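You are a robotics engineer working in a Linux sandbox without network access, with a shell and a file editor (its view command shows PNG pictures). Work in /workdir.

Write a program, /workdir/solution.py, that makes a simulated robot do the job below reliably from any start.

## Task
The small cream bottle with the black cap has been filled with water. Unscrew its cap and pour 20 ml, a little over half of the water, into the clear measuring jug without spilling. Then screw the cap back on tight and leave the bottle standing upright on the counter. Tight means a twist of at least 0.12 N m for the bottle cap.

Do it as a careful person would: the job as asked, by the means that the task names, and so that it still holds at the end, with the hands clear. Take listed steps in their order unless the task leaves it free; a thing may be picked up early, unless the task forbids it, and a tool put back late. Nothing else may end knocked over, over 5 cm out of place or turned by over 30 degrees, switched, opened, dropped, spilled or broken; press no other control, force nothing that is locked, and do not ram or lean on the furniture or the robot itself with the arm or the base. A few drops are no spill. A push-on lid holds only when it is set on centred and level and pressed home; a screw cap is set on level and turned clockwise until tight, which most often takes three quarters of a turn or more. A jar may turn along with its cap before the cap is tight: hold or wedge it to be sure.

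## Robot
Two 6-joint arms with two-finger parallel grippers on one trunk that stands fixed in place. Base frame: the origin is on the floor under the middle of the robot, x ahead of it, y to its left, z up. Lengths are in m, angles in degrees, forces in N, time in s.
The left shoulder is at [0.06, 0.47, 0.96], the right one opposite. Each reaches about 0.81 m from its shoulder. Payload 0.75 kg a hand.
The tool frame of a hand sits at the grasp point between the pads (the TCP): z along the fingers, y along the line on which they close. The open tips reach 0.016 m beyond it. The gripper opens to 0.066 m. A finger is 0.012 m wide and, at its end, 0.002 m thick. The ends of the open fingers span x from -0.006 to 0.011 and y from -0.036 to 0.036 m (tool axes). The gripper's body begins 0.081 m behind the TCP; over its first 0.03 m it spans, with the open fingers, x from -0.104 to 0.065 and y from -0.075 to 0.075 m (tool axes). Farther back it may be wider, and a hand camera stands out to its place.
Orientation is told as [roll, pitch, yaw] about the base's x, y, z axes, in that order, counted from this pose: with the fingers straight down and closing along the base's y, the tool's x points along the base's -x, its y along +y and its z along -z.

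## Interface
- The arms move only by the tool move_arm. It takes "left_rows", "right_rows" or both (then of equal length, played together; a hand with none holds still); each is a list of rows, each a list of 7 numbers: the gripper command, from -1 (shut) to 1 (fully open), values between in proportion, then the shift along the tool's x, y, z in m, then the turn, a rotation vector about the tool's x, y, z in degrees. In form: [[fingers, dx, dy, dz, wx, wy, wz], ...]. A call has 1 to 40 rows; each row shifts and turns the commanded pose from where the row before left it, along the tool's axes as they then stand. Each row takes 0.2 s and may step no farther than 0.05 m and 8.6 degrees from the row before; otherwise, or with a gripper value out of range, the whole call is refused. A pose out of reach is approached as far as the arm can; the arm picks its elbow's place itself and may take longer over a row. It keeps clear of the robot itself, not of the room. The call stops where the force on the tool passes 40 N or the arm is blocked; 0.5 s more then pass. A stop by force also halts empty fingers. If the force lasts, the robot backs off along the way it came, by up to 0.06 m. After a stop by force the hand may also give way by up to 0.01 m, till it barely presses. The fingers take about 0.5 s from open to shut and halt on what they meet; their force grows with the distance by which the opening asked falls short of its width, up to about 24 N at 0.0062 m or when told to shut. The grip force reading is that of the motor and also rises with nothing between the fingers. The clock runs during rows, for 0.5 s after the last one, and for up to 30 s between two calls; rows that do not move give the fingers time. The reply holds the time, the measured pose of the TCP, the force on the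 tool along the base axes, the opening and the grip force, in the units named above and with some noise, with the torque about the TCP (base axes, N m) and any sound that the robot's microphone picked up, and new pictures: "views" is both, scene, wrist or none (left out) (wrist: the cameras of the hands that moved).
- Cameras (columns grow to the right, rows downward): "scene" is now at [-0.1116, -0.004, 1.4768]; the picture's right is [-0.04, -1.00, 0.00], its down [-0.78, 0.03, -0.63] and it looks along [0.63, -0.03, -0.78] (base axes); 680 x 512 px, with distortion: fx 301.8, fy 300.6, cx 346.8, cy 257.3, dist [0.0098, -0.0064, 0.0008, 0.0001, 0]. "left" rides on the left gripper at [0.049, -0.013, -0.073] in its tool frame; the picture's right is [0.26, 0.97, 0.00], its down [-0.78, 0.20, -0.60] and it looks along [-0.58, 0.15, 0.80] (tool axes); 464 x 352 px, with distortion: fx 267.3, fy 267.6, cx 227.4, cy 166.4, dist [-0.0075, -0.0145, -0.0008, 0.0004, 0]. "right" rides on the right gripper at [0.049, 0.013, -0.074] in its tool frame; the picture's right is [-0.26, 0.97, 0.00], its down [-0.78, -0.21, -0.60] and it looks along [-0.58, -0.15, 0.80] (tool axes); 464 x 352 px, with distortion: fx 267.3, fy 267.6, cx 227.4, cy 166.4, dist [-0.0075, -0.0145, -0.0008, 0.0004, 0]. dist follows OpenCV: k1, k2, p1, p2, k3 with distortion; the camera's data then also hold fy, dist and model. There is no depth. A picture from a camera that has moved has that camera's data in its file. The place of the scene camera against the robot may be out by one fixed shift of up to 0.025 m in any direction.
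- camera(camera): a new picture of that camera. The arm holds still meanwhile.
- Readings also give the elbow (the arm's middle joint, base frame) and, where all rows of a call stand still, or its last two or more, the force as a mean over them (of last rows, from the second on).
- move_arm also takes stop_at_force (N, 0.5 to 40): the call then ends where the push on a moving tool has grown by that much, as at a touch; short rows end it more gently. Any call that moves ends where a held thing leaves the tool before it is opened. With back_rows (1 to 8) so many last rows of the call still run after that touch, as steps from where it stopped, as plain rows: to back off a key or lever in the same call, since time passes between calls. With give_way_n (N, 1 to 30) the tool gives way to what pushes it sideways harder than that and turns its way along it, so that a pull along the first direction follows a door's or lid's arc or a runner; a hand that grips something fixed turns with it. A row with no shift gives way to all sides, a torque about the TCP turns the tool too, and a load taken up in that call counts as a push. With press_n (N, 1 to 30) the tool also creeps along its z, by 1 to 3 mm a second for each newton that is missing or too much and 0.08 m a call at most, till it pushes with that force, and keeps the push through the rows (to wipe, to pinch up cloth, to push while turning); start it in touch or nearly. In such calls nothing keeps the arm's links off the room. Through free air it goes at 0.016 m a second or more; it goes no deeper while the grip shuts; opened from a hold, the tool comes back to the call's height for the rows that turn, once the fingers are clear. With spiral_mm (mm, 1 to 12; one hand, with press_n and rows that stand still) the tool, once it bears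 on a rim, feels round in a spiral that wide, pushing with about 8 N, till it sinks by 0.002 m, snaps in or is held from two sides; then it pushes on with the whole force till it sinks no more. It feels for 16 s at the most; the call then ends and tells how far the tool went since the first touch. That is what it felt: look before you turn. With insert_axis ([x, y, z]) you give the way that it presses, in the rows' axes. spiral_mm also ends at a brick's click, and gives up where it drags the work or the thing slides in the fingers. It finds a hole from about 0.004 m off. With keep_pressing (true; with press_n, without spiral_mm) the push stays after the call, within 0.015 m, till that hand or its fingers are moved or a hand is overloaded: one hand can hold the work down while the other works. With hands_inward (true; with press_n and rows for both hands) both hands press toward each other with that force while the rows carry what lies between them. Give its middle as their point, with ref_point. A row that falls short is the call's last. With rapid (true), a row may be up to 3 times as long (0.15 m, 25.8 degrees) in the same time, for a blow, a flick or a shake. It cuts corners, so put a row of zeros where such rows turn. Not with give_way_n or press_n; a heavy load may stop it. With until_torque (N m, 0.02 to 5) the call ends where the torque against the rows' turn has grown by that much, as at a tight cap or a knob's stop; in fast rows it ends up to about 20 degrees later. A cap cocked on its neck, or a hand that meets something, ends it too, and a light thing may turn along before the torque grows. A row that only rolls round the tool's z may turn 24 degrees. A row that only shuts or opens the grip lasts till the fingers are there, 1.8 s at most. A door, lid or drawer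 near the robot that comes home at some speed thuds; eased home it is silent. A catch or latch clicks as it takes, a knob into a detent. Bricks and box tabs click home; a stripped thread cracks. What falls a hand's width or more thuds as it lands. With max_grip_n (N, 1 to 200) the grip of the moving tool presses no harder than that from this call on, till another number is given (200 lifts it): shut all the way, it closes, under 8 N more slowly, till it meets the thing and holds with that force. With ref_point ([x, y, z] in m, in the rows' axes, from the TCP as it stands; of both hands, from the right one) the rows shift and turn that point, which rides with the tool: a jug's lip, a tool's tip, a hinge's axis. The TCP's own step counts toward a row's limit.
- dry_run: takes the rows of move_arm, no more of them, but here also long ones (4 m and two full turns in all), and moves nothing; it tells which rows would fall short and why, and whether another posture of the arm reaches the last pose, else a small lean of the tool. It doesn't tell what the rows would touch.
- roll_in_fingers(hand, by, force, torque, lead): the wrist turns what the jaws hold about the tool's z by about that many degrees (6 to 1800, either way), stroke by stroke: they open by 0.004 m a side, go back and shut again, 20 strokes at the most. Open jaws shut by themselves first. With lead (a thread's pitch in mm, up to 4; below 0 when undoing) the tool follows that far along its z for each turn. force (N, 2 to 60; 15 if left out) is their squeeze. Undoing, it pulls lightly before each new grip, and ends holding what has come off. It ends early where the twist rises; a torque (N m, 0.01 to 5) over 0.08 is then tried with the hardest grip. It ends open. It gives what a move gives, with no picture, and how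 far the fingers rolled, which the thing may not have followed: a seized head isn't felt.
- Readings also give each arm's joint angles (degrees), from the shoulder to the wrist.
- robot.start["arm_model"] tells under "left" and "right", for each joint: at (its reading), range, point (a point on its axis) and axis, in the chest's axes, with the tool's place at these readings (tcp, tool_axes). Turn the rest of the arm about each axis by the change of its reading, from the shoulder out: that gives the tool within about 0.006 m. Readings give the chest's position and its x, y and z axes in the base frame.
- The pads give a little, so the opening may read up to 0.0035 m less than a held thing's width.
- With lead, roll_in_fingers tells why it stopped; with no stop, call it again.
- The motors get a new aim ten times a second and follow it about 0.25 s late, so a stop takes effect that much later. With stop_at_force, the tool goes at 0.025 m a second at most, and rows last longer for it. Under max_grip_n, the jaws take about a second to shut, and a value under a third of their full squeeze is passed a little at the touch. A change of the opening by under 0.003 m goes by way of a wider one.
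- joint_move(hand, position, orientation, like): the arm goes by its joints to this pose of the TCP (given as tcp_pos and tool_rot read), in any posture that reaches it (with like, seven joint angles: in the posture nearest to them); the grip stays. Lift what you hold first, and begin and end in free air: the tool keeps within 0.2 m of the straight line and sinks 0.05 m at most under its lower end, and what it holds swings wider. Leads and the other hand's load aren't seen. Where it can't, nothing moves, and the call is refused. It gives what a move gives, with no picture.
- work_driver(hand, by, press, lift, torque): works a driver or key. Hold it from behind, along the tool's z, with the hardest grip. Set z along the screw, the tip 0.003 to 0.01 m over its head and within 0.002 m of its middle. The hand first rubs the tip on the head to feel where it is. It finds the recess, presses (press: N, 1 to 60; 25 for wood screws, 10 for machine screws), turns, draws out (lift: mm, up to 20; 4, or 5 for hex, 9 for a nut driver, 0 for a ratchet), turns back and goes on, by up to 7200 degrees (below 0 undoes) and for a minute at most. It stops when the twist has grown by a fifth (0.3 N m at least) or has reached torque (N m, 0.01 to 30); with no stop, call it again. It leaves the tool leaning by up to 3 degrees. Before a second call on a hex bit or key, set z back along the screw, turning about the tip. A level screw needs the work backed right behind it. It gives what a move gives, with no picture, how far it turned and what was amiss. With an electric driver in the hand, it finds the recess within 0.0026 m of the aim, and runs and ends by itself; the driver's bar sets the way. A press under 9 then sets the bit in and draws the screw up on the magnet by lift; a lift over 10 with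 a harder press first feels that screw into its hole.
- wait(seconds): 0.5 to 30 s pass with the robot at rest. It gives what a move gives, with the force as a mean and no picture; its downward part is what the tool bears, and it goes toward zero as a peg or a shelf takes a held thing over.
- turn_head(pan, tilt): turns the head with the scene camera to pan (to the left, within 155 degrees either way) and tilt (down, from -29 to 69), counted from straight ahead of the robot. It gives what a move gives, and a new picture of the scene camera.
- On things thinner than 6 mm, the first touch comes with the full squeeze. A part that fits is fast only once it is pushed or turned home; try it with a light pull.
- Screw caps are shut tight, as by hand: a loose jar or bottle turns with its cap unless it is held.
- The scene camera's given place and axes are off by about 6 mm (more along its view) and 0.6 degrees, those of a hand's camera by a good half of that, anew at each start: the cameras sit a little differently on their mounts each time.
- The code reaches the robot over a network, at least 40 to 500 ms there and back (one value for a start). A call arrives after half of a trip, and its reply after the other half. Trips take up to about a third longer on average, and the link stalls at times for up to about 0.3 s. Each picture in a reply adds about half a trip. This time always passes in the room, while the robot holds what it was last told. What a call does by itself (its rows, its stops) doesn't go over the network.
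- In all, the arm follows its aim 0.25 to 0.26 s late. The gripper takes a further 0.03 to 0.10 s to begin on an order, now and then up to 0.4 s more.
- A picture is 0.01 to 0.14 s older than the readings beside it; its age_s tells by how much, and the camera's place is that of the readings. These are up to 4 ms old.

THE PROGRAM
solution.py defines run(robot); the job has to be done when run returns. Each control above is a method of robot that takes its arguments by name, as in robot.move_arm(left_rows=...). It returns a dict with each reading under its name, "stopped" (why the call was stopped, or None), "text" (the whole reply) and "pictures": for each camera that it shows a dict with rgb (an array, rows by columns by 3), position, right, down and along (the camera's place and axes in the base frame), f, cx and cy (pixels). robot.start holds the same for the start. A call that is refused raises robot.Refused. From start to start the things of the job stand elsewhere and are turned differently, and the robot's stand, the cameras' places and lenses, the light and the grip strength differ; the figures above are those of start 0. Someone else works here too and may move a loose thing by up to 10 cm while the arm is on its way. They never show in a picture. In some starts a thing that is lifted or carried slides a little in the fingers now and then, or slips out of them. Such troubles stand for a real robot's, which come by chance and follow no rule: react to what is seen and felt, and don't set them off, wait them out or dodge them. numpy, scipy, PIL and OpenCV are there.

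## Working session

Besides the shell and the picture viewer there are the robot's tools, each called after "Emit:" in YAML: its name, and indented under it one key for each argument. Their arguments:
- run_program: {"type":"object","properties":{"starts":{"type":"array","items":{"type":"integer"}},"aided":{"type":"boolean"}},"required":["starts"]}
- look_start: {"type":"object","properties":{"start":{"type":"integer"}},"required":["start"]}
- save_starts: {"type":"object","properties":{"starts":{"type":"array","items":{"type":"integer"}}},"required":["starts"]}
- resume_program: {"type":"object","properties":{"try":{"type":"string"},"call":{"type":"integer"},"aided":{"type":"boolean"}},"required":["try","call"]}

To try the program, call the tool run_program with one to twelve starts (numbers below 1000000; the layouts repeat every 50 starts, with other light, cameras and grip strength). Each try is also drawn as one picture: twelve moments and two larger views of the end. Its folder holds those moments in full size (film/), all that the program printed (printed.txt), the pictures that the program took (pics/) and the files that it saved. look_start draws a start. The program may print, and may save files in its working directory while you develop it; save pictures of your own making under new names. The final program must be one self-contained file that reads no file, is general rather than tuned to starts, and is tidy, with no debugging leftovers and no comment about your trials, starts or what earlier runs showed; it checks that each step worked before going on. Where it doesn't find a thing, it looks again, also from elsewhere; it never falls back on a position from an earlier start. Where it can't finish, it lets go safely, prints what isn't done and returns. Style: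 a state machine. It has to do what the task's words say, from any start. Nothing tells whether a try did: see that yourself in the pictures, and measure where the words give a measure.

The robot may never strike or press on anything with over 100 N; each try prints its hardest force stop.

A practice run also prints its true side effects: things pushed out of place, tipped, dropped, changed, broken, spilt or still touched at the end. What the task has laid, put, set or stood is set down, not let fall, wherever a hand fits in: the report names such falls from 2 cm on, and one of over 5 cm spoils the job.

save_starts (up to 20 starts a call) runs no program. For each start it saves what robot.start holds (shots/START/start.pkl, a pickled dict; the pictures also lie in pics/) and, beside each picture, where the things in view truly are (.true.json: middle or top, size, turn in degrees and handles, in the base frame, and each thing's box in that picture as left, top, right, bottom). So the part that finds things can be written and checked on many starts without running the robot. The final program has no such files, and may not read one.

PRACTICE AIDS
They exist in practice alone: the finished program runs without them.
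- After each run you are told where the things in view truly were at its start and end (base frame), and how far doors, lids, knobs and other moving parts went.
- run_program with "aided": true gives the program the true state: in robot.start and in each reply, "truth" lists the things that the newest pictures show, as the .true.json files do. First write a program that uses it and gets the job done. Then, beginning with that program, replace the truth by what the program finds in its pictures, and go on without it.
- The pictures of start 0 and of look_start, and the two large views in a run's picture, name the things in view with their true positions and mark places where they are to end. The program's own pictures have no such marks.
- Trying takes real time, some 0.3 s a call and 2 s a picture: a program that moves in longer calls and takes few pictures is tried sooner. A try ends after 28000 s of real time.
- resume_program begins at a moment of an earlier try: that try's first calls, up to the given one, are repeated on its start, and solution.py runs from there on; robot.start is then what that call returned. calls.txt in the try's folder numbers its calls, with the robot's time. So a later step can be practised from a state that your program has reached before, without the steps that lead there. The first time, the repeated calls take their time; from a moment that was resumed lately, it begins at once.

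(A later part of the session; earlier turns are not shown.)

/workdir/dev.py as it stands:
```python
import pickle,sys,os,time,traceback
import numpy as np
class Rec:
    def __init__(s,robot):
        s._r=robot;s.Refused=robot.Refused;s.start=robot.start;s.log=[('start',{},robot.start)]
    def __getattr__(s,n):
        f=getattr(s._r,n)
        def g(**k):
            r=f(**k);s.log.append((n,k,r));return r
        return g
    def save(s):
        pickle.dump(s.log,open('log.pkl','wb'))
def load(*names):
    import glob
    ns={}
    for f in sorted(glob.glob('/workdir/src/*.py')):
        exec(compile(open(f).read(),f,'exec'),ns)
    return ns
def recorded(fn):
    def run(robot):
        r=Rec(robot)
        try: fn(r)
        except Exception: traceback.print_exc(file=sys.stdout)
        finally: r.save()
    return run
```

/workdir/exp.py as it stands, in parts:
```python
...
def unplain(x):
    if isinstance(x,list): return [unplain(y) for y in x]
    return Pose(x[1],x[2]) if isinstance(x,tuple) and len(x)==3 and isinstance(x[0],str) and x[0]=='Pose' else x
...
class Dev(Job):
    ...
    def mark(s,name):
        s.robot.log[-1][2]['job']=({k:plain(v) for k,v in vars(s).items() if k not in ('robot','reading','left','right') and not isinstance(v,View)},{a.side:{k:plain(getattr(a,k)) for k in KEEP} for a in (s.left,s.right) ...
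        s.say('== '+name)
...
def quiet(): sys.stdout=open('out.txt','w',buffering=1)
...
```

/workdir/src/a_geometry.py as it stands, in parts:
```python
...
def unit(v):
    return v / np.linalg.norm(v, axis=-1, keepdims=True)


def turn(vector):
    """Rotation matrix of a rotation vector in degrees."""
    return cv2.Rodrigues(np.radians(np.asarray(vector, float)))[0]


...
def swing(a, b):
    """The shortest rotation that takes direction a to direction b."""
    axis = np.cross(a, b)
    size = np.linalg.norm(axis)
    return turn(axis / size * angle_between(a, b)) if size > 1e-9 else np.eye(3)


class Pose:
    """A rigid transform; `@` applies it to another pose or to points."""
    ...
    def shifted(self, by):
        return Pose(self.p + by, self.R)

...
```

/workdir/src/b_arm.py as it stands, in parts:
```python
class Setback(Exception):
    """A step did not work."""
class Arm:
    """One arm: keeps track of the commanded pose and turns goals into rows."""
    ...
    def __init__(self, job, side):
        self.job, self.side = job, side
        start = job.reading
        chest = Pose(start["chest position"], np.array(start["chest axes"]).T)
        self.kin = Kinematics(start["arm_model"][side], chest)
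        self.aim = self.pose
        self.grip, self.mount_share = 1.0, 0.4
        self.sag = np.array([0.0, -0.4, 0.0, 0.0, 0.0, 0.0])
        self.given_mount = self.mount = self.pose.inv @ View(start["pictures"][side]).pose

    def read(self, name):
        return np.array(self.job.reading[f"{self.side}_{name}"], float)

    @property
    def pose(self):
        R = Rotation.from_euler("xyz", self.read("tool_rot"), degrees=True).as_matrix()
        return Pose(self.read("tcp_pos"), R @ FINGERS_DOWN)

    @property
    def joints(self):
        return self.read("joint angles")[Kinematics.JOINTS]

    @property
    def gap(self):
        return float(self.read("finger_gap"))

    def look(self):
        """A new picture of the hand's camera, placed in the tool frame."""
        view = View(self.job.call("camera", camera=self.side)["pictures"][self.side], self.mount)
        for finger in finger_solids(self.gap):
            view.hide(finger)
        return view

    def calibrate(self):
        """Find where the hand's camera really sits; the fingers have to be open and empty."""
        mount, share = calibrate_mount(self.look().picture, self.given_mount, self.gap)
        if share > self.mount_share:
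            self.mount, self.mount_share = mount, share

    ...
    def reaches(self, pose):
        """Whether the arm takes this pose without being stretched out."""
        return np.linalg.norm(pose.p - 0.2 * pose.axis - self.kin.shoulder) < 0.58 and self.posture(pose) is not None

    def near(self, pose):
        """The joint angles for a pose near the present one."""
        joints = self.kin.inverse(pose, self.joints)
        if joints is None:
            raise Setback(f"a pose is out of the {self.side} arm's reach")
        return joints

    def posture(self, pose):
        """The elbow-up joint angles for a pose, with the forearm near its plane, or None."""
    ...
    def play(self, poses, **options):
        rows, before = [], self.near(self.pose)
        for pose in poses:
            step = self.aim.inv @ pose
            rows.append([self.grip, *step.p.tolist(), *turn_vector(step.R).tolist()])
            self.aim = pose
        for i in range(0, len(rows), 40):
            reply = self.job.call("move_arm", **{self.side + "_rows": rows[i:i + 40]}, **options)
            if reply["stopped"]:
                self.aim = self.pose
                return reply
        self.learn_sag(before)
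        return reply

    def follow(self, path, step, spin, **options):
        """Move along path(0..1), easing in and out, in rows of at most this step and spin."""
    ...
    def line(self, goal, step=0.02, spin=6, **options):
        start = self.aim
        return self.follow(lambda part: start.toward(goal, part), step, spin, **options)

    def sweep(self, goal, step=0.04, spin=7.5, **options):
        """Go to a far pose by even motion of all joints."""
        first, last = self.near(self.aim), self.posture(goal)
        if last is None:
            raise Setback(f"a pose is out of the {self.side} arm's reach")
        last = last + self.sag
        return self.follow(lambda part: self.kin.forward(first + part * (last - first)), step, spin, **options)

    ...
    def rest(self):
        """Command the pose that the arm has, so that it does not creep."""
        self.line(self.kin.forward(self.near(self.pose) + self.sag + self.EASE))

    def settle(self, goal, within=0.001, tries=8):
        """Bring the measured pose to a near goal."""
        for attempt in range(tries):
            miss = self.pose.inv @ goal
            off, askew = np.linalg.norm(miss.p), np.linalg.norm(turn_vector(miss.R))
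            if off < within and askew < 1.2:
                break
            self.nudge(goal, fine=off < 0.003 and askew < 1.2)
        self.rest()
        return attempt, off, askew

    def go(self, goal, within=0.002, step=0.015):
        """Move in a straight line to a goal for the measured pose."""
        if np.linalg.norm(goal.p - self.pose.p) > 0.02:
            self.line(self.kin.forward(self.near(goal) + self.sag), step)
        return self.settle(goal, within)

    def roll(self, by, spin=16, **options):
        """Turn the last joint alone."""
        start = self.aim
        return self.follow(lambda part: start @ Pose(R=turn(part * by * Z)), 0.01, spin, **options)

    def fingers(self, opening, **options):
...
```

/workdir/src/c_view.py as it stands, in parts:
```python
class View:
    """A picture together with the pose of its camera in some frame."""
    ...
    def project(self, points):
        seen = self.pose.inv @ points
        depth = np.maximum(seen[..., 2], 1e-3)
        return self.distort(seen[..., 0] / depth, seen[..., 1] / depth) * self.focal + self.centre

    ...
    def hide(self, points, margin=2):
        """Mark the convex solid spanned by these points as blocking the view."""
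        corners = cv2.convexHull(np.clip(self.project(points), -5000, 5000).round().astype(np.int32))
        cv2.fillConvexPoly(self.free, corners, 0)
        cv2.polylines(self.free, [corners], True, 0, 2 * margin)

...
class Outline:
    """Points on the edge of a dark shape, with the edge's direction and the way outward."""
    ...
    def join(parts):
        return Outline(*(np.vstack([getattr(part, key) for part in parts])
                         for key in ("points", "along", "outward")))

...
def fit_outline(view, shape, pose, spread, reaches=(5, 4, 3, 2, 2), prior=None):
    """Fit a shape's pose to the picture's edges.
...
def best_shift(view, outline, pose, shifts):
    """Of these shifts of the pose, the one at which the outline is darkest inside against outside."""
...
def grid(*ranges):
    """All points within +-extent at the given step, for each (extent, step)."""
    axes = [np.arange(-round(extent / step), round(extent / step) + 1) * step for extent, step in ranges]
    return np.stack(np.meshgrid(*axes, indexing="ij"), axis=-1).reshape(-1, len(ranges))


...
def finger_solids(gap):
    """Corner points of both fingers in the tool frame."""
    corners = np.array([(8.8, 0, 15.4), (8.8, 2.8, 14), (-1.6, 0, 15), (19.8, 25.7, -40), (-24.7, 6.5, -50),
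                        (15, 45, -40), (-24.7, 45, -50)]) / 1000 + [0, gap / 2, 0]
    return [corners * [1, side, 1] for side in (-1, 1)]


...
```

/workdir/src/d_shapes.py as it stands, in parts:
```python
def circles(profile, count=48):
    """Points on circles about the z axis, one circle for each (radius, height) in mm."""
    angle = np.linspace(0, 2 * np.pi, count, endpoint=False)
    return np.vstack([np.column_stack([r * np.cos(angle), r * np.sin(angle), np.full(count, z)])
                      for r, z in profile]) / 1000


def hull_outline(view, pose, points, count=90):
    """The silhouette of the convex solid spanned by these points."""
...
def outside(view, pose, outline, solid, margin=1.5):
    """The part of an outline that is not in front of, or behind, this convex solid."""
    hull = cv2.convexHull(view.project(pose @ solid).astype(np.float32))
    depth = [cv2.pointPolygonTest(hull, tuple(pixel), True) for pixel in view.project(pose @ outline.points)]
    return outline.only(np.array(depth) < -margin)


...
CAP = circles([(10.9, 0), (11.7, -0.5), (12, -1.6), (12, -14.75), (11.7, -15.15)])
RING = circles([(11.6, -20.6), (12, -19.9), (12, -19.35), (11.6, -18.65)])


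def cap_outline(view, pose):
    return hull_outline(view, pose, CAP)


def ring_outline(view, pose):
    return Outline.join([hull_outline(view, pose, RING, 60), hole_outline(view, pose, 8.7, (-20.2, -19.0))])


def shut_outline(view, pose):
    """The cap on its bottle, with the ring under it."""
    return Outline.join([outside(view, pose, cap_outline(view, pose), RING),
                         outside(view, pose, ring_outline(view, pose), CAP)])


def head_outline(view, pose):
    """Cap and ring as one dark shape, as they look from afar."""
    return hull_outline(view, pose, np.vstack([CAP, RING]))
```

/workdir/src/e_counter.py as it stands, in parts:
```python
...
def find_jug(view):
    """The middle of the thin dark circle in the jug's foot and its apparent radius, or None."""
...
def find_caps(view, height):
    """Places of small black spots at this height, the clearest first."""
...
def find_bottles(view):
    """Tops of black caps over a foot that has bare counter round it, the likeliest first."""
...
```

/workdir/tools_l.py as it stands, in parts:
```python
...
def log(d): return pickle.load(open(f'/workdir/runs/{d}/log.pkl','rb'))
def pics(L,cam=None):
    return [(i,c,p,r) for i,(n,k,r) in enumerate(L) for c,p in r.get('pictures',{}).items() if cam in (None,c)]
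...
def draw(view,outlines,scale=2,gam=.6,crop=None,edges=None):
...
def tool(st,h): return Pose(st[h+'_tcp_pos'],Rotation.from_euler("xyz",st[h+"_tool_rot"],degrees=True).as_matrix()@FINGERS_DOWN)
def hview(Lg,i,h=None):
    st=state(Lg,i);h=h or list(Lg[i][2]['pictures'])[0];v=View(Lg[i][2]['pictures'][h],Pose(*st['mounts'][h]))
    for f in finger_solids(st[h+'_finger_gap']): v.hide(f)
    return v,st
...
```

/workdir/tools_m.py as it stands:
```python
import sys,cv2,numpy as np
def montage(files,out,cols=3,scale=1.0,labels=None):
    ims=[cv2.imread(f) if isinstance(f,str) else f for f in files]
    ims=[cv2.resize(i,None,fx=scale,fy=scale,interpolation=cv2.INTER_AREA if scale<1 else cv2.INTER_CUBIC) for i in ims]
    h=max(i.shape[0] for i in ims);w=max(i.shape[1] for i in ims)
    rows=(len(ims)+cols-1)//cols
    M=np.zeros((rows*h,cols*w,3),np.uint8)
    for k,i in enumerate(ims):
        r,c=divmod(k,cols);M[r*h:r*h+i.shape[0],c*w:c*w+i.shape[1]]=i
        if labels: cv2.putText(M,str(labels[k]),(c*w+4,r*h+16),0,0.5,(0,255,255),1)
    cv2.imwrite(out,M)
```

View /workdir/tmp/a.png

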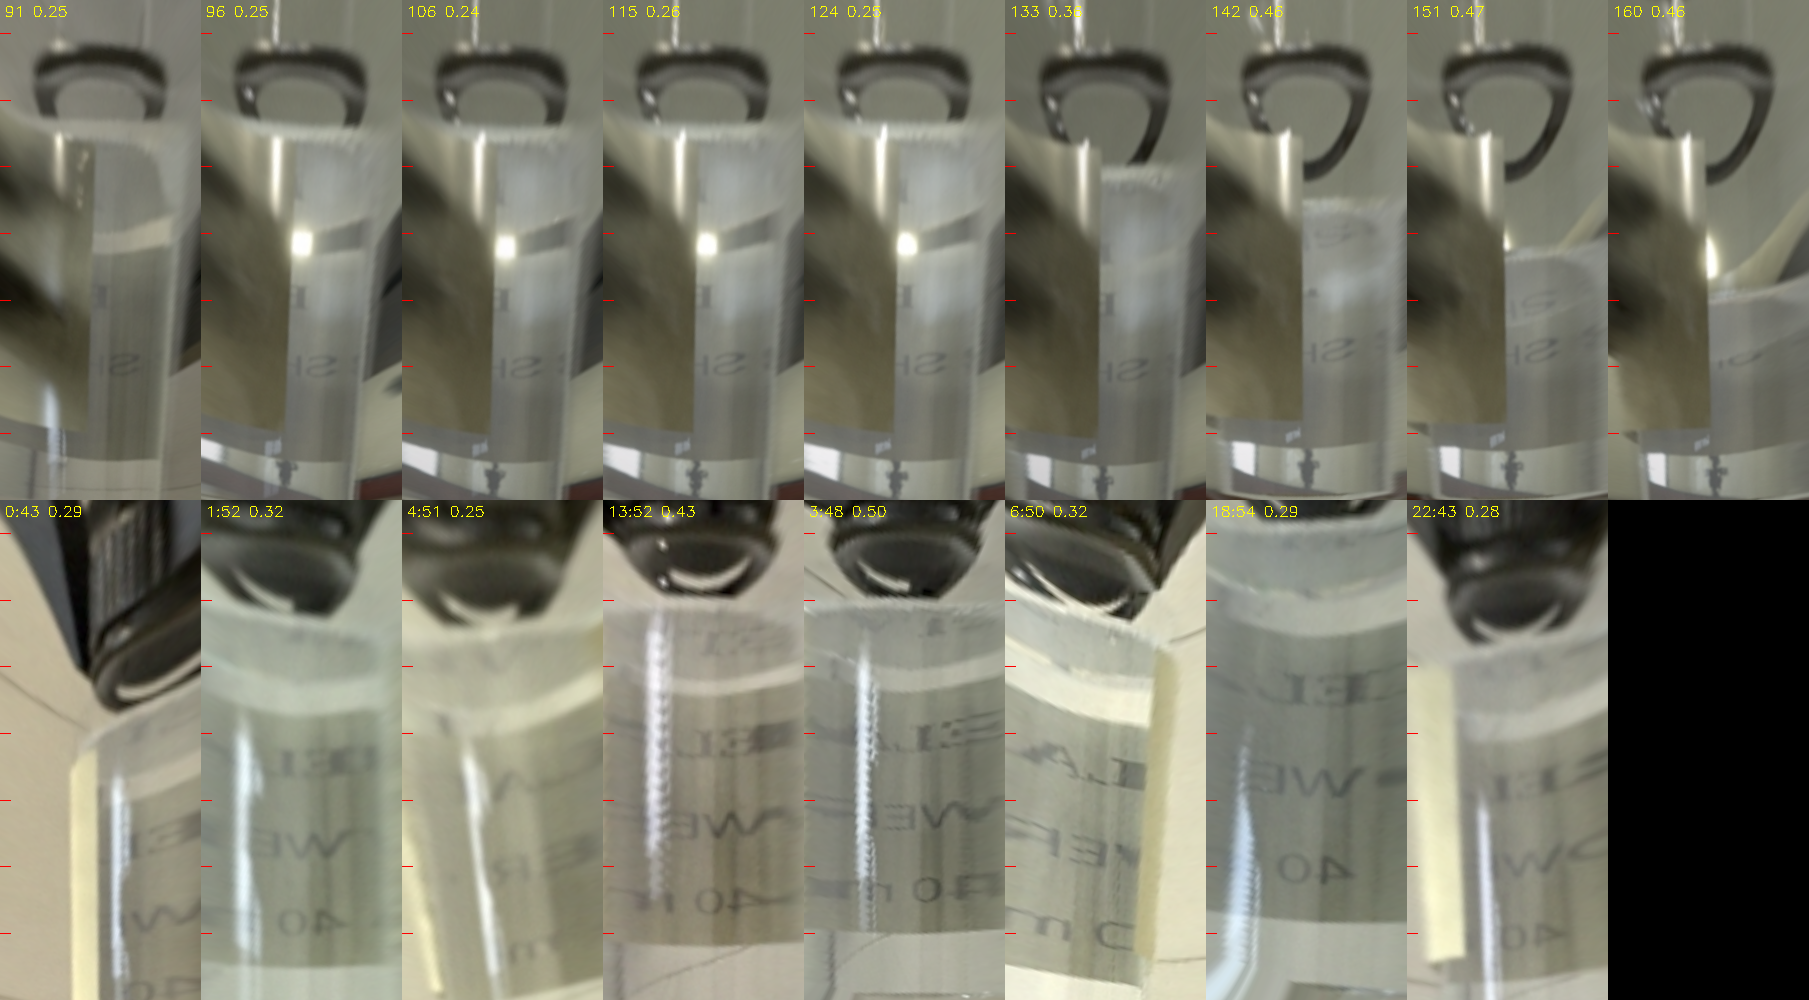

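```bash
cd /workdir && cat > tmp/v1.py <<'E'
from tools_l import *
import exp,time
ims=[];lab=[]
def track2(view, shape, pose, reach, tilt=4.0):
    fits=[]
    step=max(.001,reach/25)
    for depth in np.arange(-round(reach/.01),round(reach/.01)+1)*.01:
        first=pose.shifted(depth*unit(pose.p-view.pose.p))
        first,sc=best_shift(view,shape(view,first),first,grid((reach,step),(reach,step),(0,1))@view.pose.R.T)
        fits.append(fit_outline(view,shape,first,[.01,.01,.01,tilt,tilt,.01],(4,3,3,2,2))+(sc,))
    return max(fits,key=lambda f:f[1])
for s in (0,1,3,4,6,13,18,22):
    L=log(f'016_start{s}')
    P=[x[0] for x in pics(L,'right')][-11:]
    out=[]
    for i in P:
        v,st=hview(L,i,'right');cih=exp.unplain(st['job'][0]['cap_in_hand'])
        p0=tool(st,'right').inv@tool(st,'left')@cih
        fs=[cih.inv@f for f in finger_solids(st['left_finger_gap'])]
        def shape(view,pose):
            o=shut_outline(view,pose)
            for f in fs: o=outside(view,pose,o,f,3)
            return o
        t=time.time();p,sh,sc=track2(v,shape,p0,.035,2);t=time.time()-t
        c=v.project(p.p)
        if s in(0,18,22,4):
            ims.append(draw(v,[(shape(v,p),p)],2,.6,(c[0]-42,c[1]-70,84,110)));lab.append(f'{s}:{i} {sh:.2f}')
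        out.append(f"{np.round((p.p-p0.p)*1000).astype(int)}{sh:.2f}")
    print(s,*out,round(t,2))
montage(ims,'tmp/a.png',11,1,lab)
E
python -c "import sys;sys.path.insert(0,'.');exec(open('tmp/v1.py').read())"
```

```text
Traceback (most recent call last):
  File "<string>", line 1, in <module>
    import sys;sys.path.insert(0,'.');exec(open('tmp/v1.py').read())
                                      ~~~~^^^^^^^^^^^^^^^^^^^^^^^^^^
  File "<string>", line 18, in <module>
  File "/workdir/src/a_geometry.py", line 44, in __matmul__
    return np.asarray(other) @ self.R.T + self.p
           ~~~~~~~~~~~~~~~~~~^~~~~~~~~~
ValueError: matmul: Input operand 0 does not have enough dimensions (has 0, gufunc core with signature (n?,k),(k,m?)->(n?,m?) requires 1)
```

View /workdir/tmp/a.png

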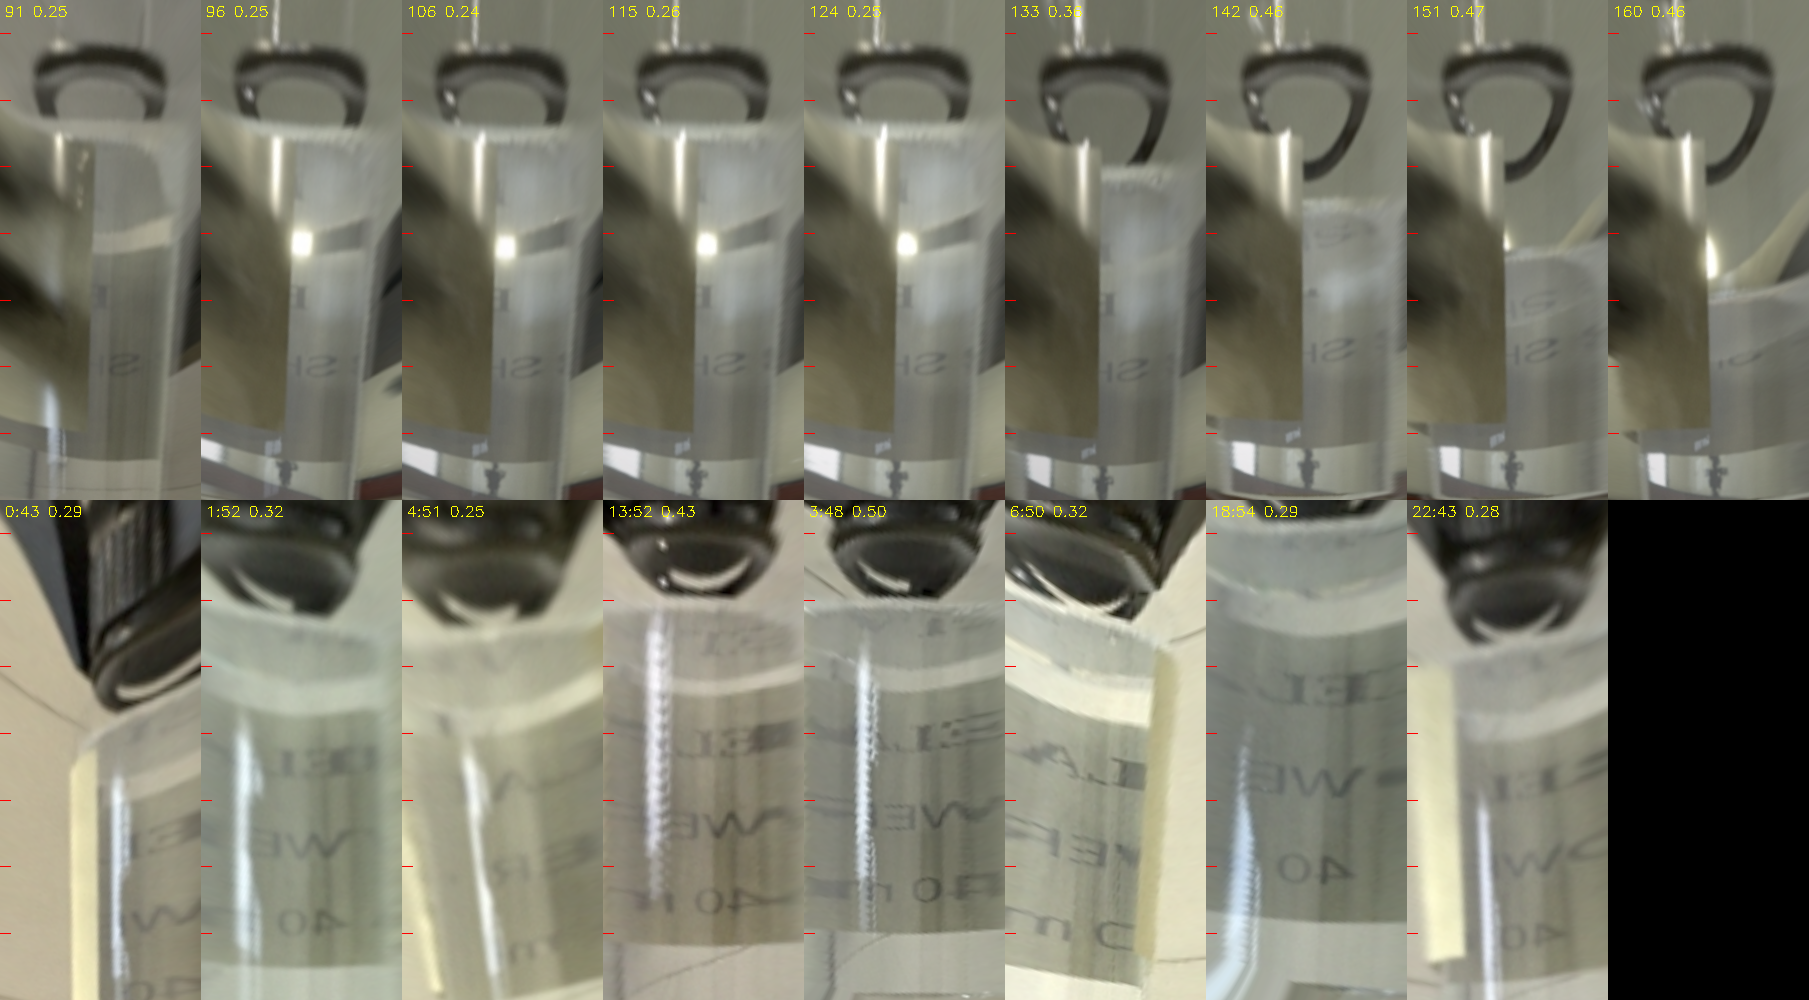

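```bash
cd /workdir && cat >> tools_l.py <<'E'
def unplain(x):
    if isinstance(x,list): return [unplain(y) for y in x]
    return Pose(x[1],x[2]) if isinstance(x,tuple) and len(x)==3 and isinstance(x[0],str) and x[0]=='Pose' else x
E
cat > py <<'E'
#!/bin/bash
cd /workdir; f=$1; shift; exec python -c "import sys;sys.path.insert(0,'/workdir');exec(compile(open('$f').read(),'$f','exec'))" "$@"
E
chmod +x py; sed -i 's/import exp,time/import time/; s/exp.unplain/unplain/' tmp/v1.py; ./py tmp/v1.py
```

```text
0 [  0 -14  -4]0.94 [  0 -13  -4]0.98 [-19 -14  16]0.63 [  0 -12  -6]0.68 [ -2 -12  -4]0.51 [ -1 -12  -5]0.70 [-23 -19  29]0.61 [-19 -19  19]0.39 [-18 -15  15]0.73 [ -1 -13  -4]0.49 [-24 -14  33]0.68 1.18
1 [-10  11  -4]0.98 [-8 11 -6]0.97 [-27   7  14]0.66 [-30   8  29]0.80 [-8  9 -7]0.60 [-8 10 -7]0.73 [-36  -1  36]0.97 [-7 10 -8]0.55 [-26   7  13]0.73 [-7  9 -7]0.57 [-34   8  35]0.97 0.96
3 [-1 -4  9]0.98 [ 0 -4  4]0.98 [ 0 -4  5]0.76 [ 2 -4  0]0.98 [ 0 -4  3]1.00 [ 2 -3  0]0.89 [-18  -9  32]0.93 [ 1 -4  4]0.73 [ 0 -4  5]0.80 [ 1 -4  3]0.64 [-8 -4 16]0.89 0.96
4 [  0 -10  15]0.94 [-1 -8 14]0.89 [-22 -10  34]0.66 [-12  -9  17]0.46 [ 23  -3 -31]0.33 [ 8 -5 -9]0.51 [-18  -7  34]0.51 [-21  -9  33]0.47 [-22 -11  34]0.72 [-28   8   2]0.39 [-2 -9 12]0.61 0.52
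6 [-10   3   3]0.98 [-9  3  2]0.97 [-25   2  20]0.78 [-7  3  1]0.77 [-8  4  1]0.65 [-7  4  0]0.76 [-32  -3  38]0.56 [-8  4  1]0.53 [-25   2  21]0.74 [-24   6  22]0.47 [-31   5  37]0.72 0.57
13 [  3 -14   5]0.97 [  2 -14   4]1.00 [-17 -16  24]0.73 [  4 -14  -1]0.68 [  2 -14   3]0.70 [  3 -14   0]0.78 [-21 -20  37]0.75 [  2 -13   3]0.58 [-17 -16  24]0.73 [-19 -13  29]0.53 [-19 -14  34]0.70 0.53
18 [ 7 25  2]0.97 [ 5 24  3]0.79 [-11  21  21]0.64 [  8  23 -12]0.39 [ 17  27 -26]0.32 [  9  26 -13]0.43 [ 1 23  1]0.48 [ 4 23 -4]0.41 [-10  21  20]0.68 [-10  18  21]0.47 [-12  17  25]0.56 1.13
22 [-1 14  5]0.98 [-2 14  5]0.74 [-22  10  25]0.63 [-13  12  13]0.50 [ 2 15 -9]0.37 [-5 14  1]0.48 [-7 13  4]0.50 [-5 13  1]0.40 [-20  10  23]0.75 [-22   8  26]0.48 [-15  10  17]0.54 1.13
```

View /workdir/tmp/a.png

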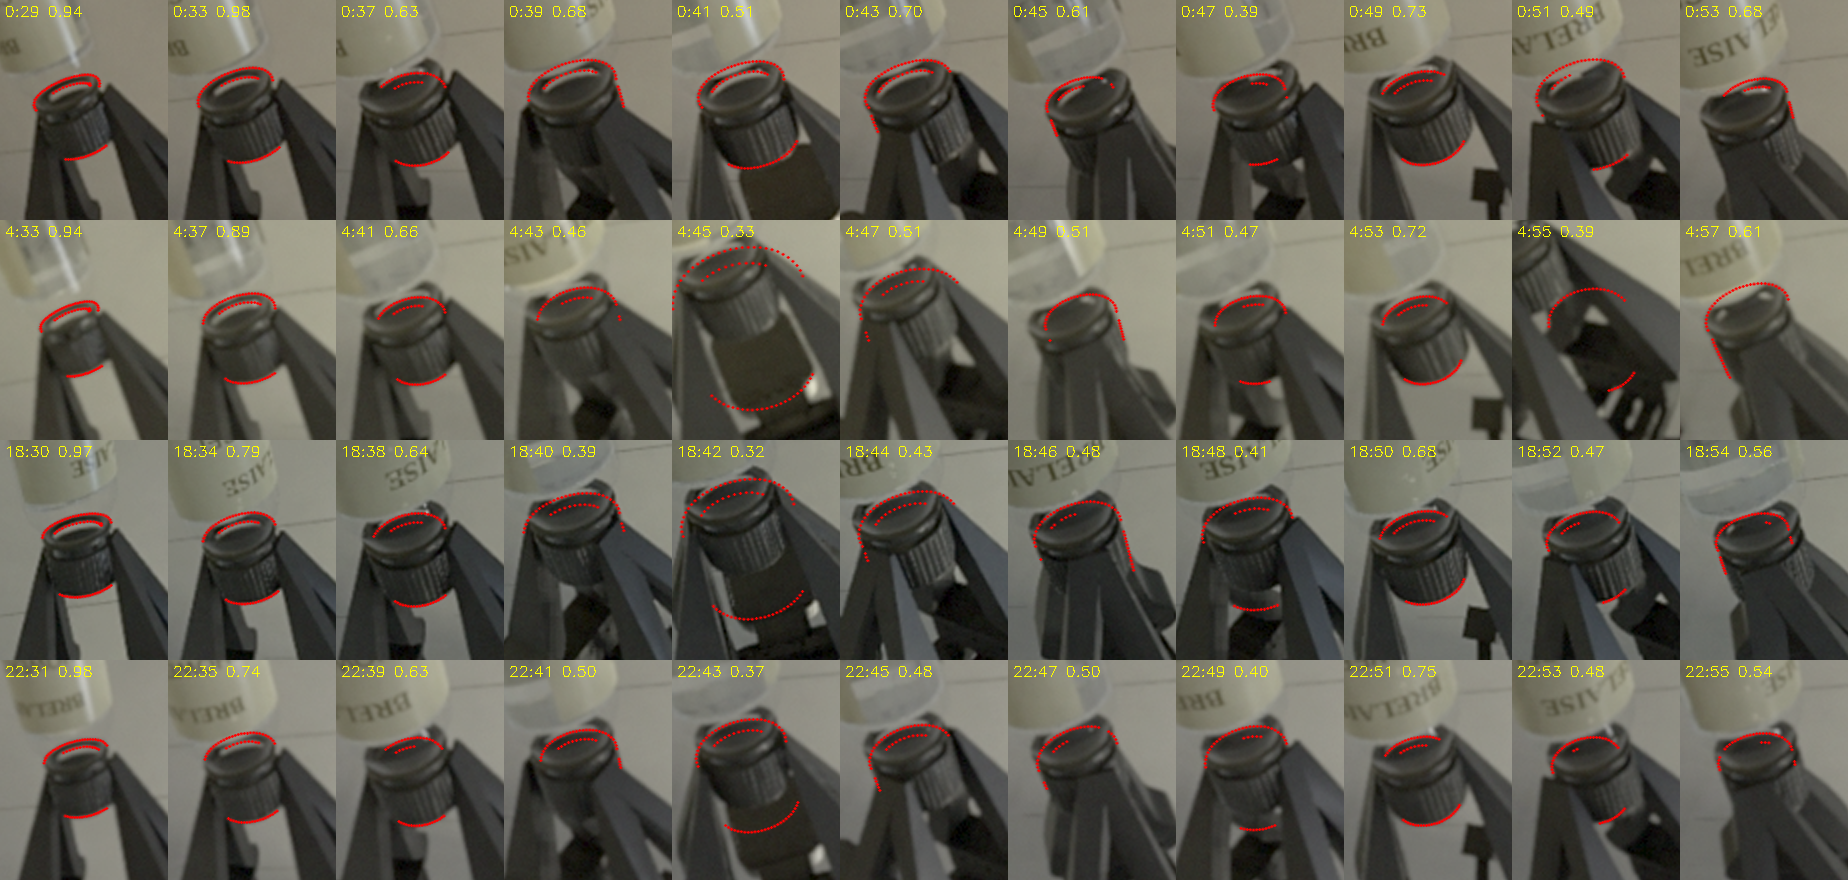

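```bash
cd /workdir && python - <<'E'
import re
p='src/b_arm.py';s=open(p).read()
s=s.replace('''            if reply["stopped"]:
                self.aim = self.pose
                return reply
''','''            if reply["stopped"]:
                self.aim = self.pose
                if "until_torque" in options and "torque" in reply["stopped"]:
                    return reply
                raise Setback(f"the {self.side} arm was stopped: {reply['stopped']}")
''')
s=s.replace('''    @property
    def gap(self):''','''    @property
    def twist(self):
        """How far the last joint has rolled the tool clockwise."""
        return -self.joints[5]

    @property
    def gap(self):''')
s=s.replace('''        self.rest()
        return attempt, off, askew
''','''        self.rest()
''')
s=s.replace("for attempt in range(tries):","for _ in range(tries):")
s=s.replace("        return self.settle(goal, within)\n","        self.settle(goal, within)\n")
s=s.replace('''    def roll(self, by, spin=16, **options):
        """Turn the last joint alone."""
        start = self.aim
        return self.follow(lambda part: start @ Pose(R=turn(part * by * Z)), 0.01, spin, **options)
''','''    def roll_to(self, twist, spin=16, advance=0.0, **options):
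        """Turn the last joint, and advance along the tool meanwhile."""
        start, by = self.aim, twist + self.near(self.aim)[5]
        return self.follow(lambda part: start @ Pose(part * advance * Z, turn(part * by * Z)), 0.01, spin, **options)
''')
open(p,'w').write(s)
p='src/d_shapes.py';s=open(p).read()
s=s.replace('''RING = circles([(11.6, -20.6), (12, -19.9), (12, -19.35), (11.6, -18.65)])
''','''RING = circles([(11.6, -20.6), (12, -19.9), (12, -19.35), (11.6, -18.65)])
BODY = circles([(15.5, -93), (15.5, -32)])
''')
s=s[:s.index('def shut_outline')]+'''def head_outline(view, pose):
    """Cap and ring as one dark shape, as they look from above or from afar."""
    return hull_outline(view, pose, np.vstack([CAP, RING]))


def shut_outline(view, pose):
    """The cap on its bottle, with the ring under it, as they look from the side."""
    return Outline.join([outside(view, pose, cap_outline(view, pose), RING),
                         outside(view, pose, ring_outline(view, pose), CAP)])


def behind(shape, *solids):
    """The shape without the parts that these solids, given in its own frame, cover."""
    def uncovered(view, pose):
        outline = shape(view, pose)
        for solid in solids:
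            outline = outside(view, pose, outline, solid, 2.5)
        return outline
    return uncovered


def track(view, shape, pose, reach, tilt=3.0):
    """Fit a shape that lies within reach of this pose; gives its pose and the share of it found."""
    step, depths = max(0.001, reach / 25), round(reach / 0.01)
    shifts = grid((reach, step), (reach, step), (0, 1)) @ view.pose.R.T
    spread = [max(reach, 0.003)] * 3 + [tilt, tilt, 0.01]
    fits = []
    for depth in 0.007 * np.arange(-depths, depths + 1):
        first = pose.shifted(depth * unit(pose.p - view.pose.p))
        first, _ = best_shift(view, shape(view, first), first, shifts)
        fits.append(fit_outline(view, shape, first, spread, (4, 3, 3, 2, 2)))
    return max(fits, key=lambda fit: fit[1])


def wall(view, pose, angles, heights, radius):
    """Pixels of the bottle's wall: a row for each height over its foot, a column for each bearing."""
    angle, height = np.meshgrid(np.radians(angles), heights)
    points = np.stack([radius * np.cos(angle), radius * np.sin(angle), height - BOTTLE_HEIGHT], axis=-1)
    return view.project(pose @ points)


def bearing(pose, point):
    """The angle round the pose's z axis at which a point lies."""
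    x, y, _ = pose.inv @ point
    return np.degrees(np.arctan2(y, x))


def find_window(looks):
    """The bearing of the gap in the yellowish label, from (view, bottle's pose) all round."""
    angles = np.arange(0, 360, 5)
    total, weight = np.zeros(len(angles)), np.full(len(angles), 1e-6)
    for view, pose in looks:
        colours = view.colours(wall(view, pose, angles, np.linspace(0.02, 0.05, 16), 0.0155)) + 5
        yellowness = np.median(np.log(colours[..., 0] / colours[..., 2]), axis=0)
        facing = np.maximum(np.cos(np.radians(angles - bearing(pose, view.pose.p))) - 0.55, 0)
        total, weight = total + facing * yellowness, weight + facing
    grey = [np.roll(total / weight, shift) for shift in range(-10, 11)]
    return angles[np.mean(grey, axis=0).argmin()]
'''
open(p,'w').write(s)
E
cat > src/g_job.py <<'E'


HAND_OVER = np.array([0.285, 0.185, 1.125])
SIDE_BY_SIDE = 50
BODY_GRIP = np.array([0, 0, -0.053])
POUR_HEIGHT = 1.045
STROKE = 165
HEAD_POSES = [(0, 50), (-25, 52), (20, 52), (-10, 64), (0, 38), (-45, 45), (40, 45)]


class Job:
    def __init__(self, robot):
        self.robot, self.reading = robot, dict(robot.start)
        self.left, self.right = Arm(self, "left"), Arm(self, "right")
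        self.jug = self.bottle = self.style = None
        self.head_error = 0.0

    def call(self, name, **arguments):
        reply = getattr(self.robot, name)(**arguments)
        self.reading.update(reply)
        return reply

    def note(self, *what):
        pass

    def scene(self, pan, tilt):
        view = View(self.call("turn_head", pan=pan, tilt=tilt)["pictures"]["scene"])
        view.pose = view.pose.shifted(self.head_error * Z)
        return view

    def park(self, arm):
        arm.sweep(arm.facing(arm.kin.shoulder + [0.22, 0, 0.19], 0))

    def locate_jug(self, head_poses=HEAD_POSES):
        """Look for the jug; the known size of its foot also tells the head camera's true height."""
        for pan, tilt in head_poses:
            view = self.scene(pan, tilt)
            found = find_jug(view)
            if found:
                foot = view.pose.p + (found[0] - view.pose.p) * JUG_FOOT / found[1]
                self.head_error += COUNTER - foot[2]
                self.jug = np.r_[foot[:2], COUNTER]
                self.note("jug", self.jug, self.head_error)
                return True
        return False

    def cap_grasp(self, cap, lean, yaw):
        """The left tool's pose for gripping a cap that stands at this pose."""
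        plain = self.left.facing(cap @ [0, 0, -0.0075], lean, yaw)
        return Pose(plain.p, swing(Z, cap.axis) @ plain.R) @ Pose([0, 0, -0.009])

    def choose_style(self, cap):
        """The lean and yaw that reach the cap with least ado, and keep the fingers off the jug."""
        fingers = np.vstack([*finger_solids(0.05), [(0.065, 0, -0.081), (0.03, 0.075, -0.081), (0.03, -0.075, -0.081)]])
        styles = []
        for lean in (0, 20, 30, 40, 50):
            for yaw in (0, -20, 20, -40, 40, -60, 60)[:5 if lean else 7]:
                points = self.cap_grasp(cap, lean, yaw) @ fingers
                low = points[points[:, 2] < COUNTER + JUG_HEIGHT + 0.02]
                room = np.linalg.norm((low - self.jug)[:, :2], axis=1).min()
                styles.append((lean + abs(yaw) / 5 + 1500 * max(0, 0.135 - room), lean, yaw))
        for _, lean, yaw in sorted(styles):
            grasp = self.cap_grasp(cap, lean, yaw)
            if self.left.reaches(grasp) and self.left.reaches(grasp.shifted(0.06 * Z)):
                return lean, yaw
        raise Setback("the bottle is out of reach")

    def high_over(self, grasp):
        """A pose of the left hand from which the bottle clears the jug, as near over the grasp as can be."""
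        inward = unit((self.left.kin.shoulder - grasp.p) * [1, 1, 0])
        for pull in np.arange(0, 0.2, 0.02):
            pose = grasp.shifted(0.18 * Z + pull * inward)
            if self.left.reaches(pose):
                break
        return pose

    def see_cap(self, cap, reach, least=0.6):
        """Where the left camera sees the shut cap, given where it should be."""
        view, tool = self.left.look(), self.left.pose
        pose, share = track(view, head_outline, tool.inv @ cap, reach)
        self.note("cap", pose, share)
        if share < least:
            raise Setback("the cap is not where it should be")
        return tool @ pose

    def close_in(self, cap, style, backs, level=False):
        """Bring the open left fingers round the cap, looking at each step; gives the cap's pose."""
        plain = Pose(cap.p, cap.R)
        for back in backs:
            aim = cap if level else Pose(cap.p, plain.R)
            self.left.go(self.cap_grasp(aim, *style) @ Pose([0, 0, -back]), 0.001 + back / 25)
            cap = self.see_cap(Pose(cap.p, plain.R), 0.006 + back / 10)
        return cap

    def grip(self, arm, width):
        arm.fingers(0)
        self.note("gap", arm.gap)
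        if not width - 0.006 < arm.gap < width + 0.002:
            raise Setback(f"the {arm.side} hand missed its grip")

    def prepare(self):
        for arm in (self.left, self.right):
            self.park(arm)
            arm.calibrate()
        return "survey"

    def survey(self):
        if not self.locate_jug():
            raise Setback("the jug was not found")
        for pan, tilt in HEAD_POSES:
            found = find_bottles(self.scene(pan, tilt))
            if found and found[0][1] > 0.5:
                self.bottle = Pose(found[0][0])
                self.note("bottle", *found[0])
                return "pick_up"
        raise Setback("the bottle was not found")

    def pick_up(self):
        hand = self.left
        hand.sweep(self.cap_grasp(self.bottle, *self.choose_style(self.bottle)) @ Pose([0.05, 0, -0.11]))
        view = hand.look()
        view.pose = hand.pose @ hand.mount
        fits = [track(view, head_outline, Pose(top), 0.02) for top, _ in find_caps(view, self.bottle.p[2])[:4]
                if np.linalg.norm(top - self.bottle.p) < 0.16]
        self.note("fits", fits)
        cap, share = max(fits, key=lambda fit: fit[1], default=(None, 0))
        if share < 0.7:
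            raise Setback("the bottle is no longer where it was")
        self.locate_jug(HEAD_POSES[:1])
        self.style = self.choose_style(Pose(cap.p))
        self.note("style", self.style)
        hand.fingers(0.05)
        self.bottle = self.close_in(Pose(cap.p), self.style, (0.07, 0.03, 0))
        self.cap_in_hand = hand.pose.inv @ self.bottle
        self.grip(hand, 0.024)
        self.grasp = hand.pose
        hand.line(hand.aim.shifted(0.05 * Z), 0.01)
        self.cap_in_hand = hand.pose.inv @ self.see_cap(hand.pose @ self.cap_in_hand, 0.003)
        return "carry"

    def carry(self):
        hand = self.left
        hand.sweep(self.high_over(self.grasp), 0.025)
        goal = self.cap_grasp(Pose(HAND_OVER), self.style[0], -SIDE_BY_SIDE)
        hand.sweep(goal, 0.025)
        hand.settle(goal, 0.003)
        self.cap_in_hand = hand.pose.inv @ self.see_cap(hand.pose @ self.cap_in_hand, 0.003, 0.3)
        return "hand_over"

    def hand_over(self):
        left, right = self.left, self.right
        self.offset = np.zeros(3)

        def bottle():
            return (left.pose @ self.cap_in_hand).shifted(self.offset)

        def body_grasp(back):
            return right.facing(bottle() @ BODY_GRIP, 90) @ Pose([0, 0, -back])

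        shape = behind(shut_outline, BODY, *(self.cap_in_hand.inv @ finger for finger in finger_solids(left.gap)))
        right.sweep(body_grasp(0.12))
        for back, reach in ((0.12, 0.04), (0.085, 0.005), (0.05, 0.003)):
            right.go(body_grasp(back), 0.003)
            pose, share = track(right.look(), shape, right.pose.inv @ bottle(), reach, 1.5)
            self.offset = self.offset + (right.pose @ pose).p - bottle().p
            self.note("side", self.offset * 1000, share)
            if share < 0.5:
                raise Setback("the right camera does not see the cap")
        upright = self.style[0] == 0
        if upright:
            looks = []
            for twist in (135, 45, -45, -135):
                left.roll_to(twist)
                looks.append((right.look(), right.pose.inv @ bottle()))
            view, pose = looks[-1]
            window = find_window(looks)
            twist = (left.twist + window - bearing(pose, view.pose.p) + 180) % 360 - 180
            self.note("window", window, twist)
            left.roll_to(np.clip(twist, -170, 170))
        right.go(body_grasp(0), 0.0015, 0.01)
        right.look()
        self.grip(right, 0.031)
        self.hold = right.pose
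        self.cap = left.pose @ self.cap_in_hand
        left.fingers(0.05)
        left.line(left.aim @ Pose([0, 0, -0.035]), 0.01)
        return "unscrew" if upright else "regrip"

    def regrip(self):
        """Take the cap from straight above, so that the left hand can turn the bottle."""
        left, right = self.left, self.right
        self.style = (0, -SIDE_BY_SIDE)
        left.sweep(self.cap_grasp(Pose(self.cap.p), *self.style) @ Pose([0, 0, -0.04]), 0.02)
        cap = self.close_in(Pose(self.cap.p), self.style, (0.04, 0.02, 0))
        self.cap_in_hand = left.pose.inv @ cap
        self.grip(left, 0.024)
        right.fingers(0.066)
        right.line(right.aim @ Pose([0, 0, -0.12]), 0.015)
        self.cap_in_hand = left.pose.inv @ self.see_cap(left.pose @ self.cap_in_hand, 0.003, 0.3)
        return "hand_over"

    def centre_on_cap(self, backs):
        self.left.roll_to(0)
        self.cap = self.close_in(Pose(self.cap.p), (0, 0), backs, level=True)
        self.cap_in_hand = self.left.pose.inv @ self.cap

    def unscrew(self):
        left, right = self.left, self.right
        self.centre_on_cap((0.03, 0.015, 0, 0))
        right.look()
        self.seat = left.pose
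        left.roll_to(STROKE)
        self.grip(left, 0.024)
        left.look()
        left.roll_to(-STROKE, 10, -0.009)
        left.look()
        left.line(left.aim @ Pose([0, 0, -0.015]), 0.004)
        left.look()
        right.look()
        left.line(left.aim @ Pose([0, 0, -0.025]), 0.01)
        left.roll_to(0)
        left.look()
        right.look()
        return "go_to_jug"

    def pouring_pose(self):
        """The right tool's pose, still upright, from which the tipped mouth comes over the jug's middle."""
        mouth = np.r_[self.jug[:2], POUR_HEIGHT]
        for yaw in (0, 20, -20, 40, -40):
            pose = self.right.facing(mouth, 90, yaw)
            for _ in range(3):
                pose = self.right.facing(mouth - 0.055 * pose.R[:, 1], 90, yaw)
            joints = self.right.posture(pose)
            if self.right.reaches(pose) and joints[2] < 168:
                return pose
        raise Setback("the jug is out of reach")

    def go_to_jug(self):
        left, right = self.left, self.right
        left.sweep(left.facing(HAND_OVER + [-0.03, 0.2, 0.04], 0), 0.025)
        self.locate_jug(HEAD_POSES[:2])
        right.sweep(self.pouring_pose().shifted(0.02 * Z), 0.025)
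        self.locate_jug(HEAD_POSES[:2])
        right.go(self.pouring_pose(), 0.003)
        return "pour"

    def pour(self):
        right = self.right
        right.look()
        for tilt in (82, 87, 91):
            right.roll_to(-65, 6)
            right.roll_to(-tilt, 1.5)
            self.call("wait", seconds=5)
            right.look()
            self.scene(-20, 45)
            right.roll_to(0, 5)
            self.call("wait", seconds=1.5)
            right.look()
        return "come_back"

    def see_neck(self, neck, reach, tilt):
        """Where the left camera sees the open bottle, as the pose that its cap has when shut."""
        view, tool = self.left.look(), self.left.pose
        cap, cap_share = track(view, cap_outline, self.cap_in_hand, 0, 1.5)
        view.hide(cap @ CAP)
        pose, share = track(view, ring_outline, tool.inv @ neck, reach, tilt)
        self.note("neck", cap, cap_share, cap.inv @ pose, share)
        if share < 0.4:
            raise Setback("the bottle's neck is not where it should be")
        return tool @ pose, cap

    def come_back(self):
        left, right = self.left, self.right
        right.sweep(self.hold, 0.025)
        right.settle(self.hold)
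        right.look()
        left.sweep(self.seat @ Pose([0, 0, -0.05]), 0.025)
        return "set_cap_on"

    def set_cap_on(self):
        left = self.left
        neck = self.cap
        for lift, reach in ((0.045, 0.012), (0.03, 0.004), (0.02, 0.002), (0.02, 0.002), (0.011, 0.002)):
            top = self.seat.R @ self.cap_in_hand.p
            left.go(Pose(neck @ [0, 0, lift] - top, self.seat.R), 0.0007)
            neck, self.cap_in_hand = self.see_neck(Pose(neck.p, self.cap.R), reach, 0.3)
        left.settle(Pose(neck @ [0, 0, 0.001] - top, self.seat.R), 0.002, 2)
        self.see_neck(neck, 0.002, 0.3)
        self.right.look()
        self.cap = neck
        return "screw_on"

    def screw_on(self):
        left = self.left
        reply = left.roll_to(STROKE, 8, 0.006, until_torque=0.2)
        self.note("turned", left.twist, left.read("torque"), self.right.read("torque"))
        left.look()
        for _ in range(2):
            left.fingers(0.05)
            self.centre_on_cap((0, 0))
            left.roll_to(-STROKE)
            self.grip(left, 0.024)
            reply = left.roll_to(STROKE, 4, 0.004, until_torque=0.2)
            self.call("wait", seconds=0.5)
            self.note("turned", left.twist, left.read("torque"), self.right.read("torque"))
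            if reply["stopped"]:
                break
        self.right.look()
        left.fingers(0.05)
        return "take_back"

    def take_back(self):
        left, right = self.left, self.right
        self.style = self.choose_style(Pose(self.bottle.p))
        style = (self.style[0], -SIDE_BY_SIDE if self.style[0] else 0)
        left.line(left.aim @ Pose([0, 0, -0.035]), 0.01)
        left.roll_to(-style[1])
        left.sweep(self.cap_grasp(Pose(self.cap.p), *style) @ Pose([0, 0, -0.04]), 0.02)
        cap = self.close_in(Pose(self.cap.p), style, (0.04, 0.02, 0))
        self.cap_in_hand = left.pose.inv @ cap
        self.grip(left, 0.024)
        right.fingers(0.066)
        right.line(right.aim @ Pose([0, 0, -0.12]), 0.015)
        self.park(right)
        return "put_down"

    def put_down(self):
        hand = self.left
        self.cap_in_hand = hand.pose.inv @ self.see_cap(hand.pose @ self.cap_in_hand, 0.003, 0.3)
        grasp = self.cap_grasp(Pose(self.bottle.p), *self.style)
        foot = Pose(self.bottle.p - BOTTLE_HEIGHT * Z)
        grasp = grasp.shifted(self.bottle.p - (grasp @ self.cap_in_hand).p)
        hand.sweep(self.high_over(grasp), 0.025)
        hand.sweep(grasp.shifted(0.05 * Z), 0.02)
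        hand.go(grasp.shifted(0.012 * Z), 0.002, 0.01)
        hand.look()
        hand.settle(grasp.shifted(-0.004 * Z), 0.002, 2)
        self.note("down", (hand.pose.p - grasp.p) * 1000)
        hand.look()
        hand.fingers(0.05)
        hand.line(hand.aim @ Pose([0, 0, -0.06]), 0.01)
        cap = self.see_cap(Pose(self.bottle.p), 0.012)
        hand.sweep(self.high_over(grasp))
        self.park(hand)
        self.scene(0, 50)
        return "done"
E
cat > solution.py <<'E'
import sys;sys.path.insert(0,'/workdir')
from exp import *
@dev.recorded
def run(robot):
    quiet()
    j=Dev(robot)
    s='prepare'
    while s!='done': s=getattr(j,s)();j.mark(s)
E
python - <<'E'
import sys;sys.path.insert(0,'/workdir')
from tools_l import *
L=log('016_start0')
class R: start=L[0][2]
j=Job(R);j.jug=np.array([.4,-.2,.8]);p=j.pouring_pose();print(p.p,p.R,(p@Pose(R=turn(-88*Z)))@[-.05,0,0])
for lean in (0,20,30,40,50): 
    g=j.cap_grasp(Pose(HAND_OVER),lean,-50);print(lean,j.left.reaches(g),j.left.posture(g),j.left.posture(g@Pose([0,0,-.05])))
print(j.left.posture(j.left.facing(HAND_OVER + [-0.03, 0.2, 0.04], 0)))
E
grep -n "until_torque\|STOP" -r runs/015_start2/printed.txt runs/015_start2/calls.txt | head
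```

```text
[ 0.428 -0.247  1.045] [[-0.    -0.518  0.855]
 [-0.     0.855  0.518]
 [-1.     0.    -0.   ]] [ 0.403 -0.204  1.047]
0 True [ 51.715   2.222  74.561  -0.034 103.251 -50.033] [ 51.715   5.869  59.774  -0.037 114.391 -50.04 ]
20 True [ 41.935  -6.36   87.     17.153  89.048 -58.531] [ 39.236  -5.69   77.007  17.83   98.726 -58.229]
30 True [ 36.602  -9.648  93.435  27.126  83.385 -65.232] [ 32.223  -9.966  85.346  27.918  92.829 -65.171]
40 True [ 31.346 -12.057  99.852  37.994  79.267 -73.34 ] [ 25.274 -13.036  93.449  38.638  88.801 -73.51 ]
50 True [ 26.51  -13.468 106.135  49.433  76.973 -82.444] [ 18.921 -14.797 101.254  49.524  86.773 -82.665]
[ 23.52  -24.018  93.266   0.002 110.803  -0.047]
```

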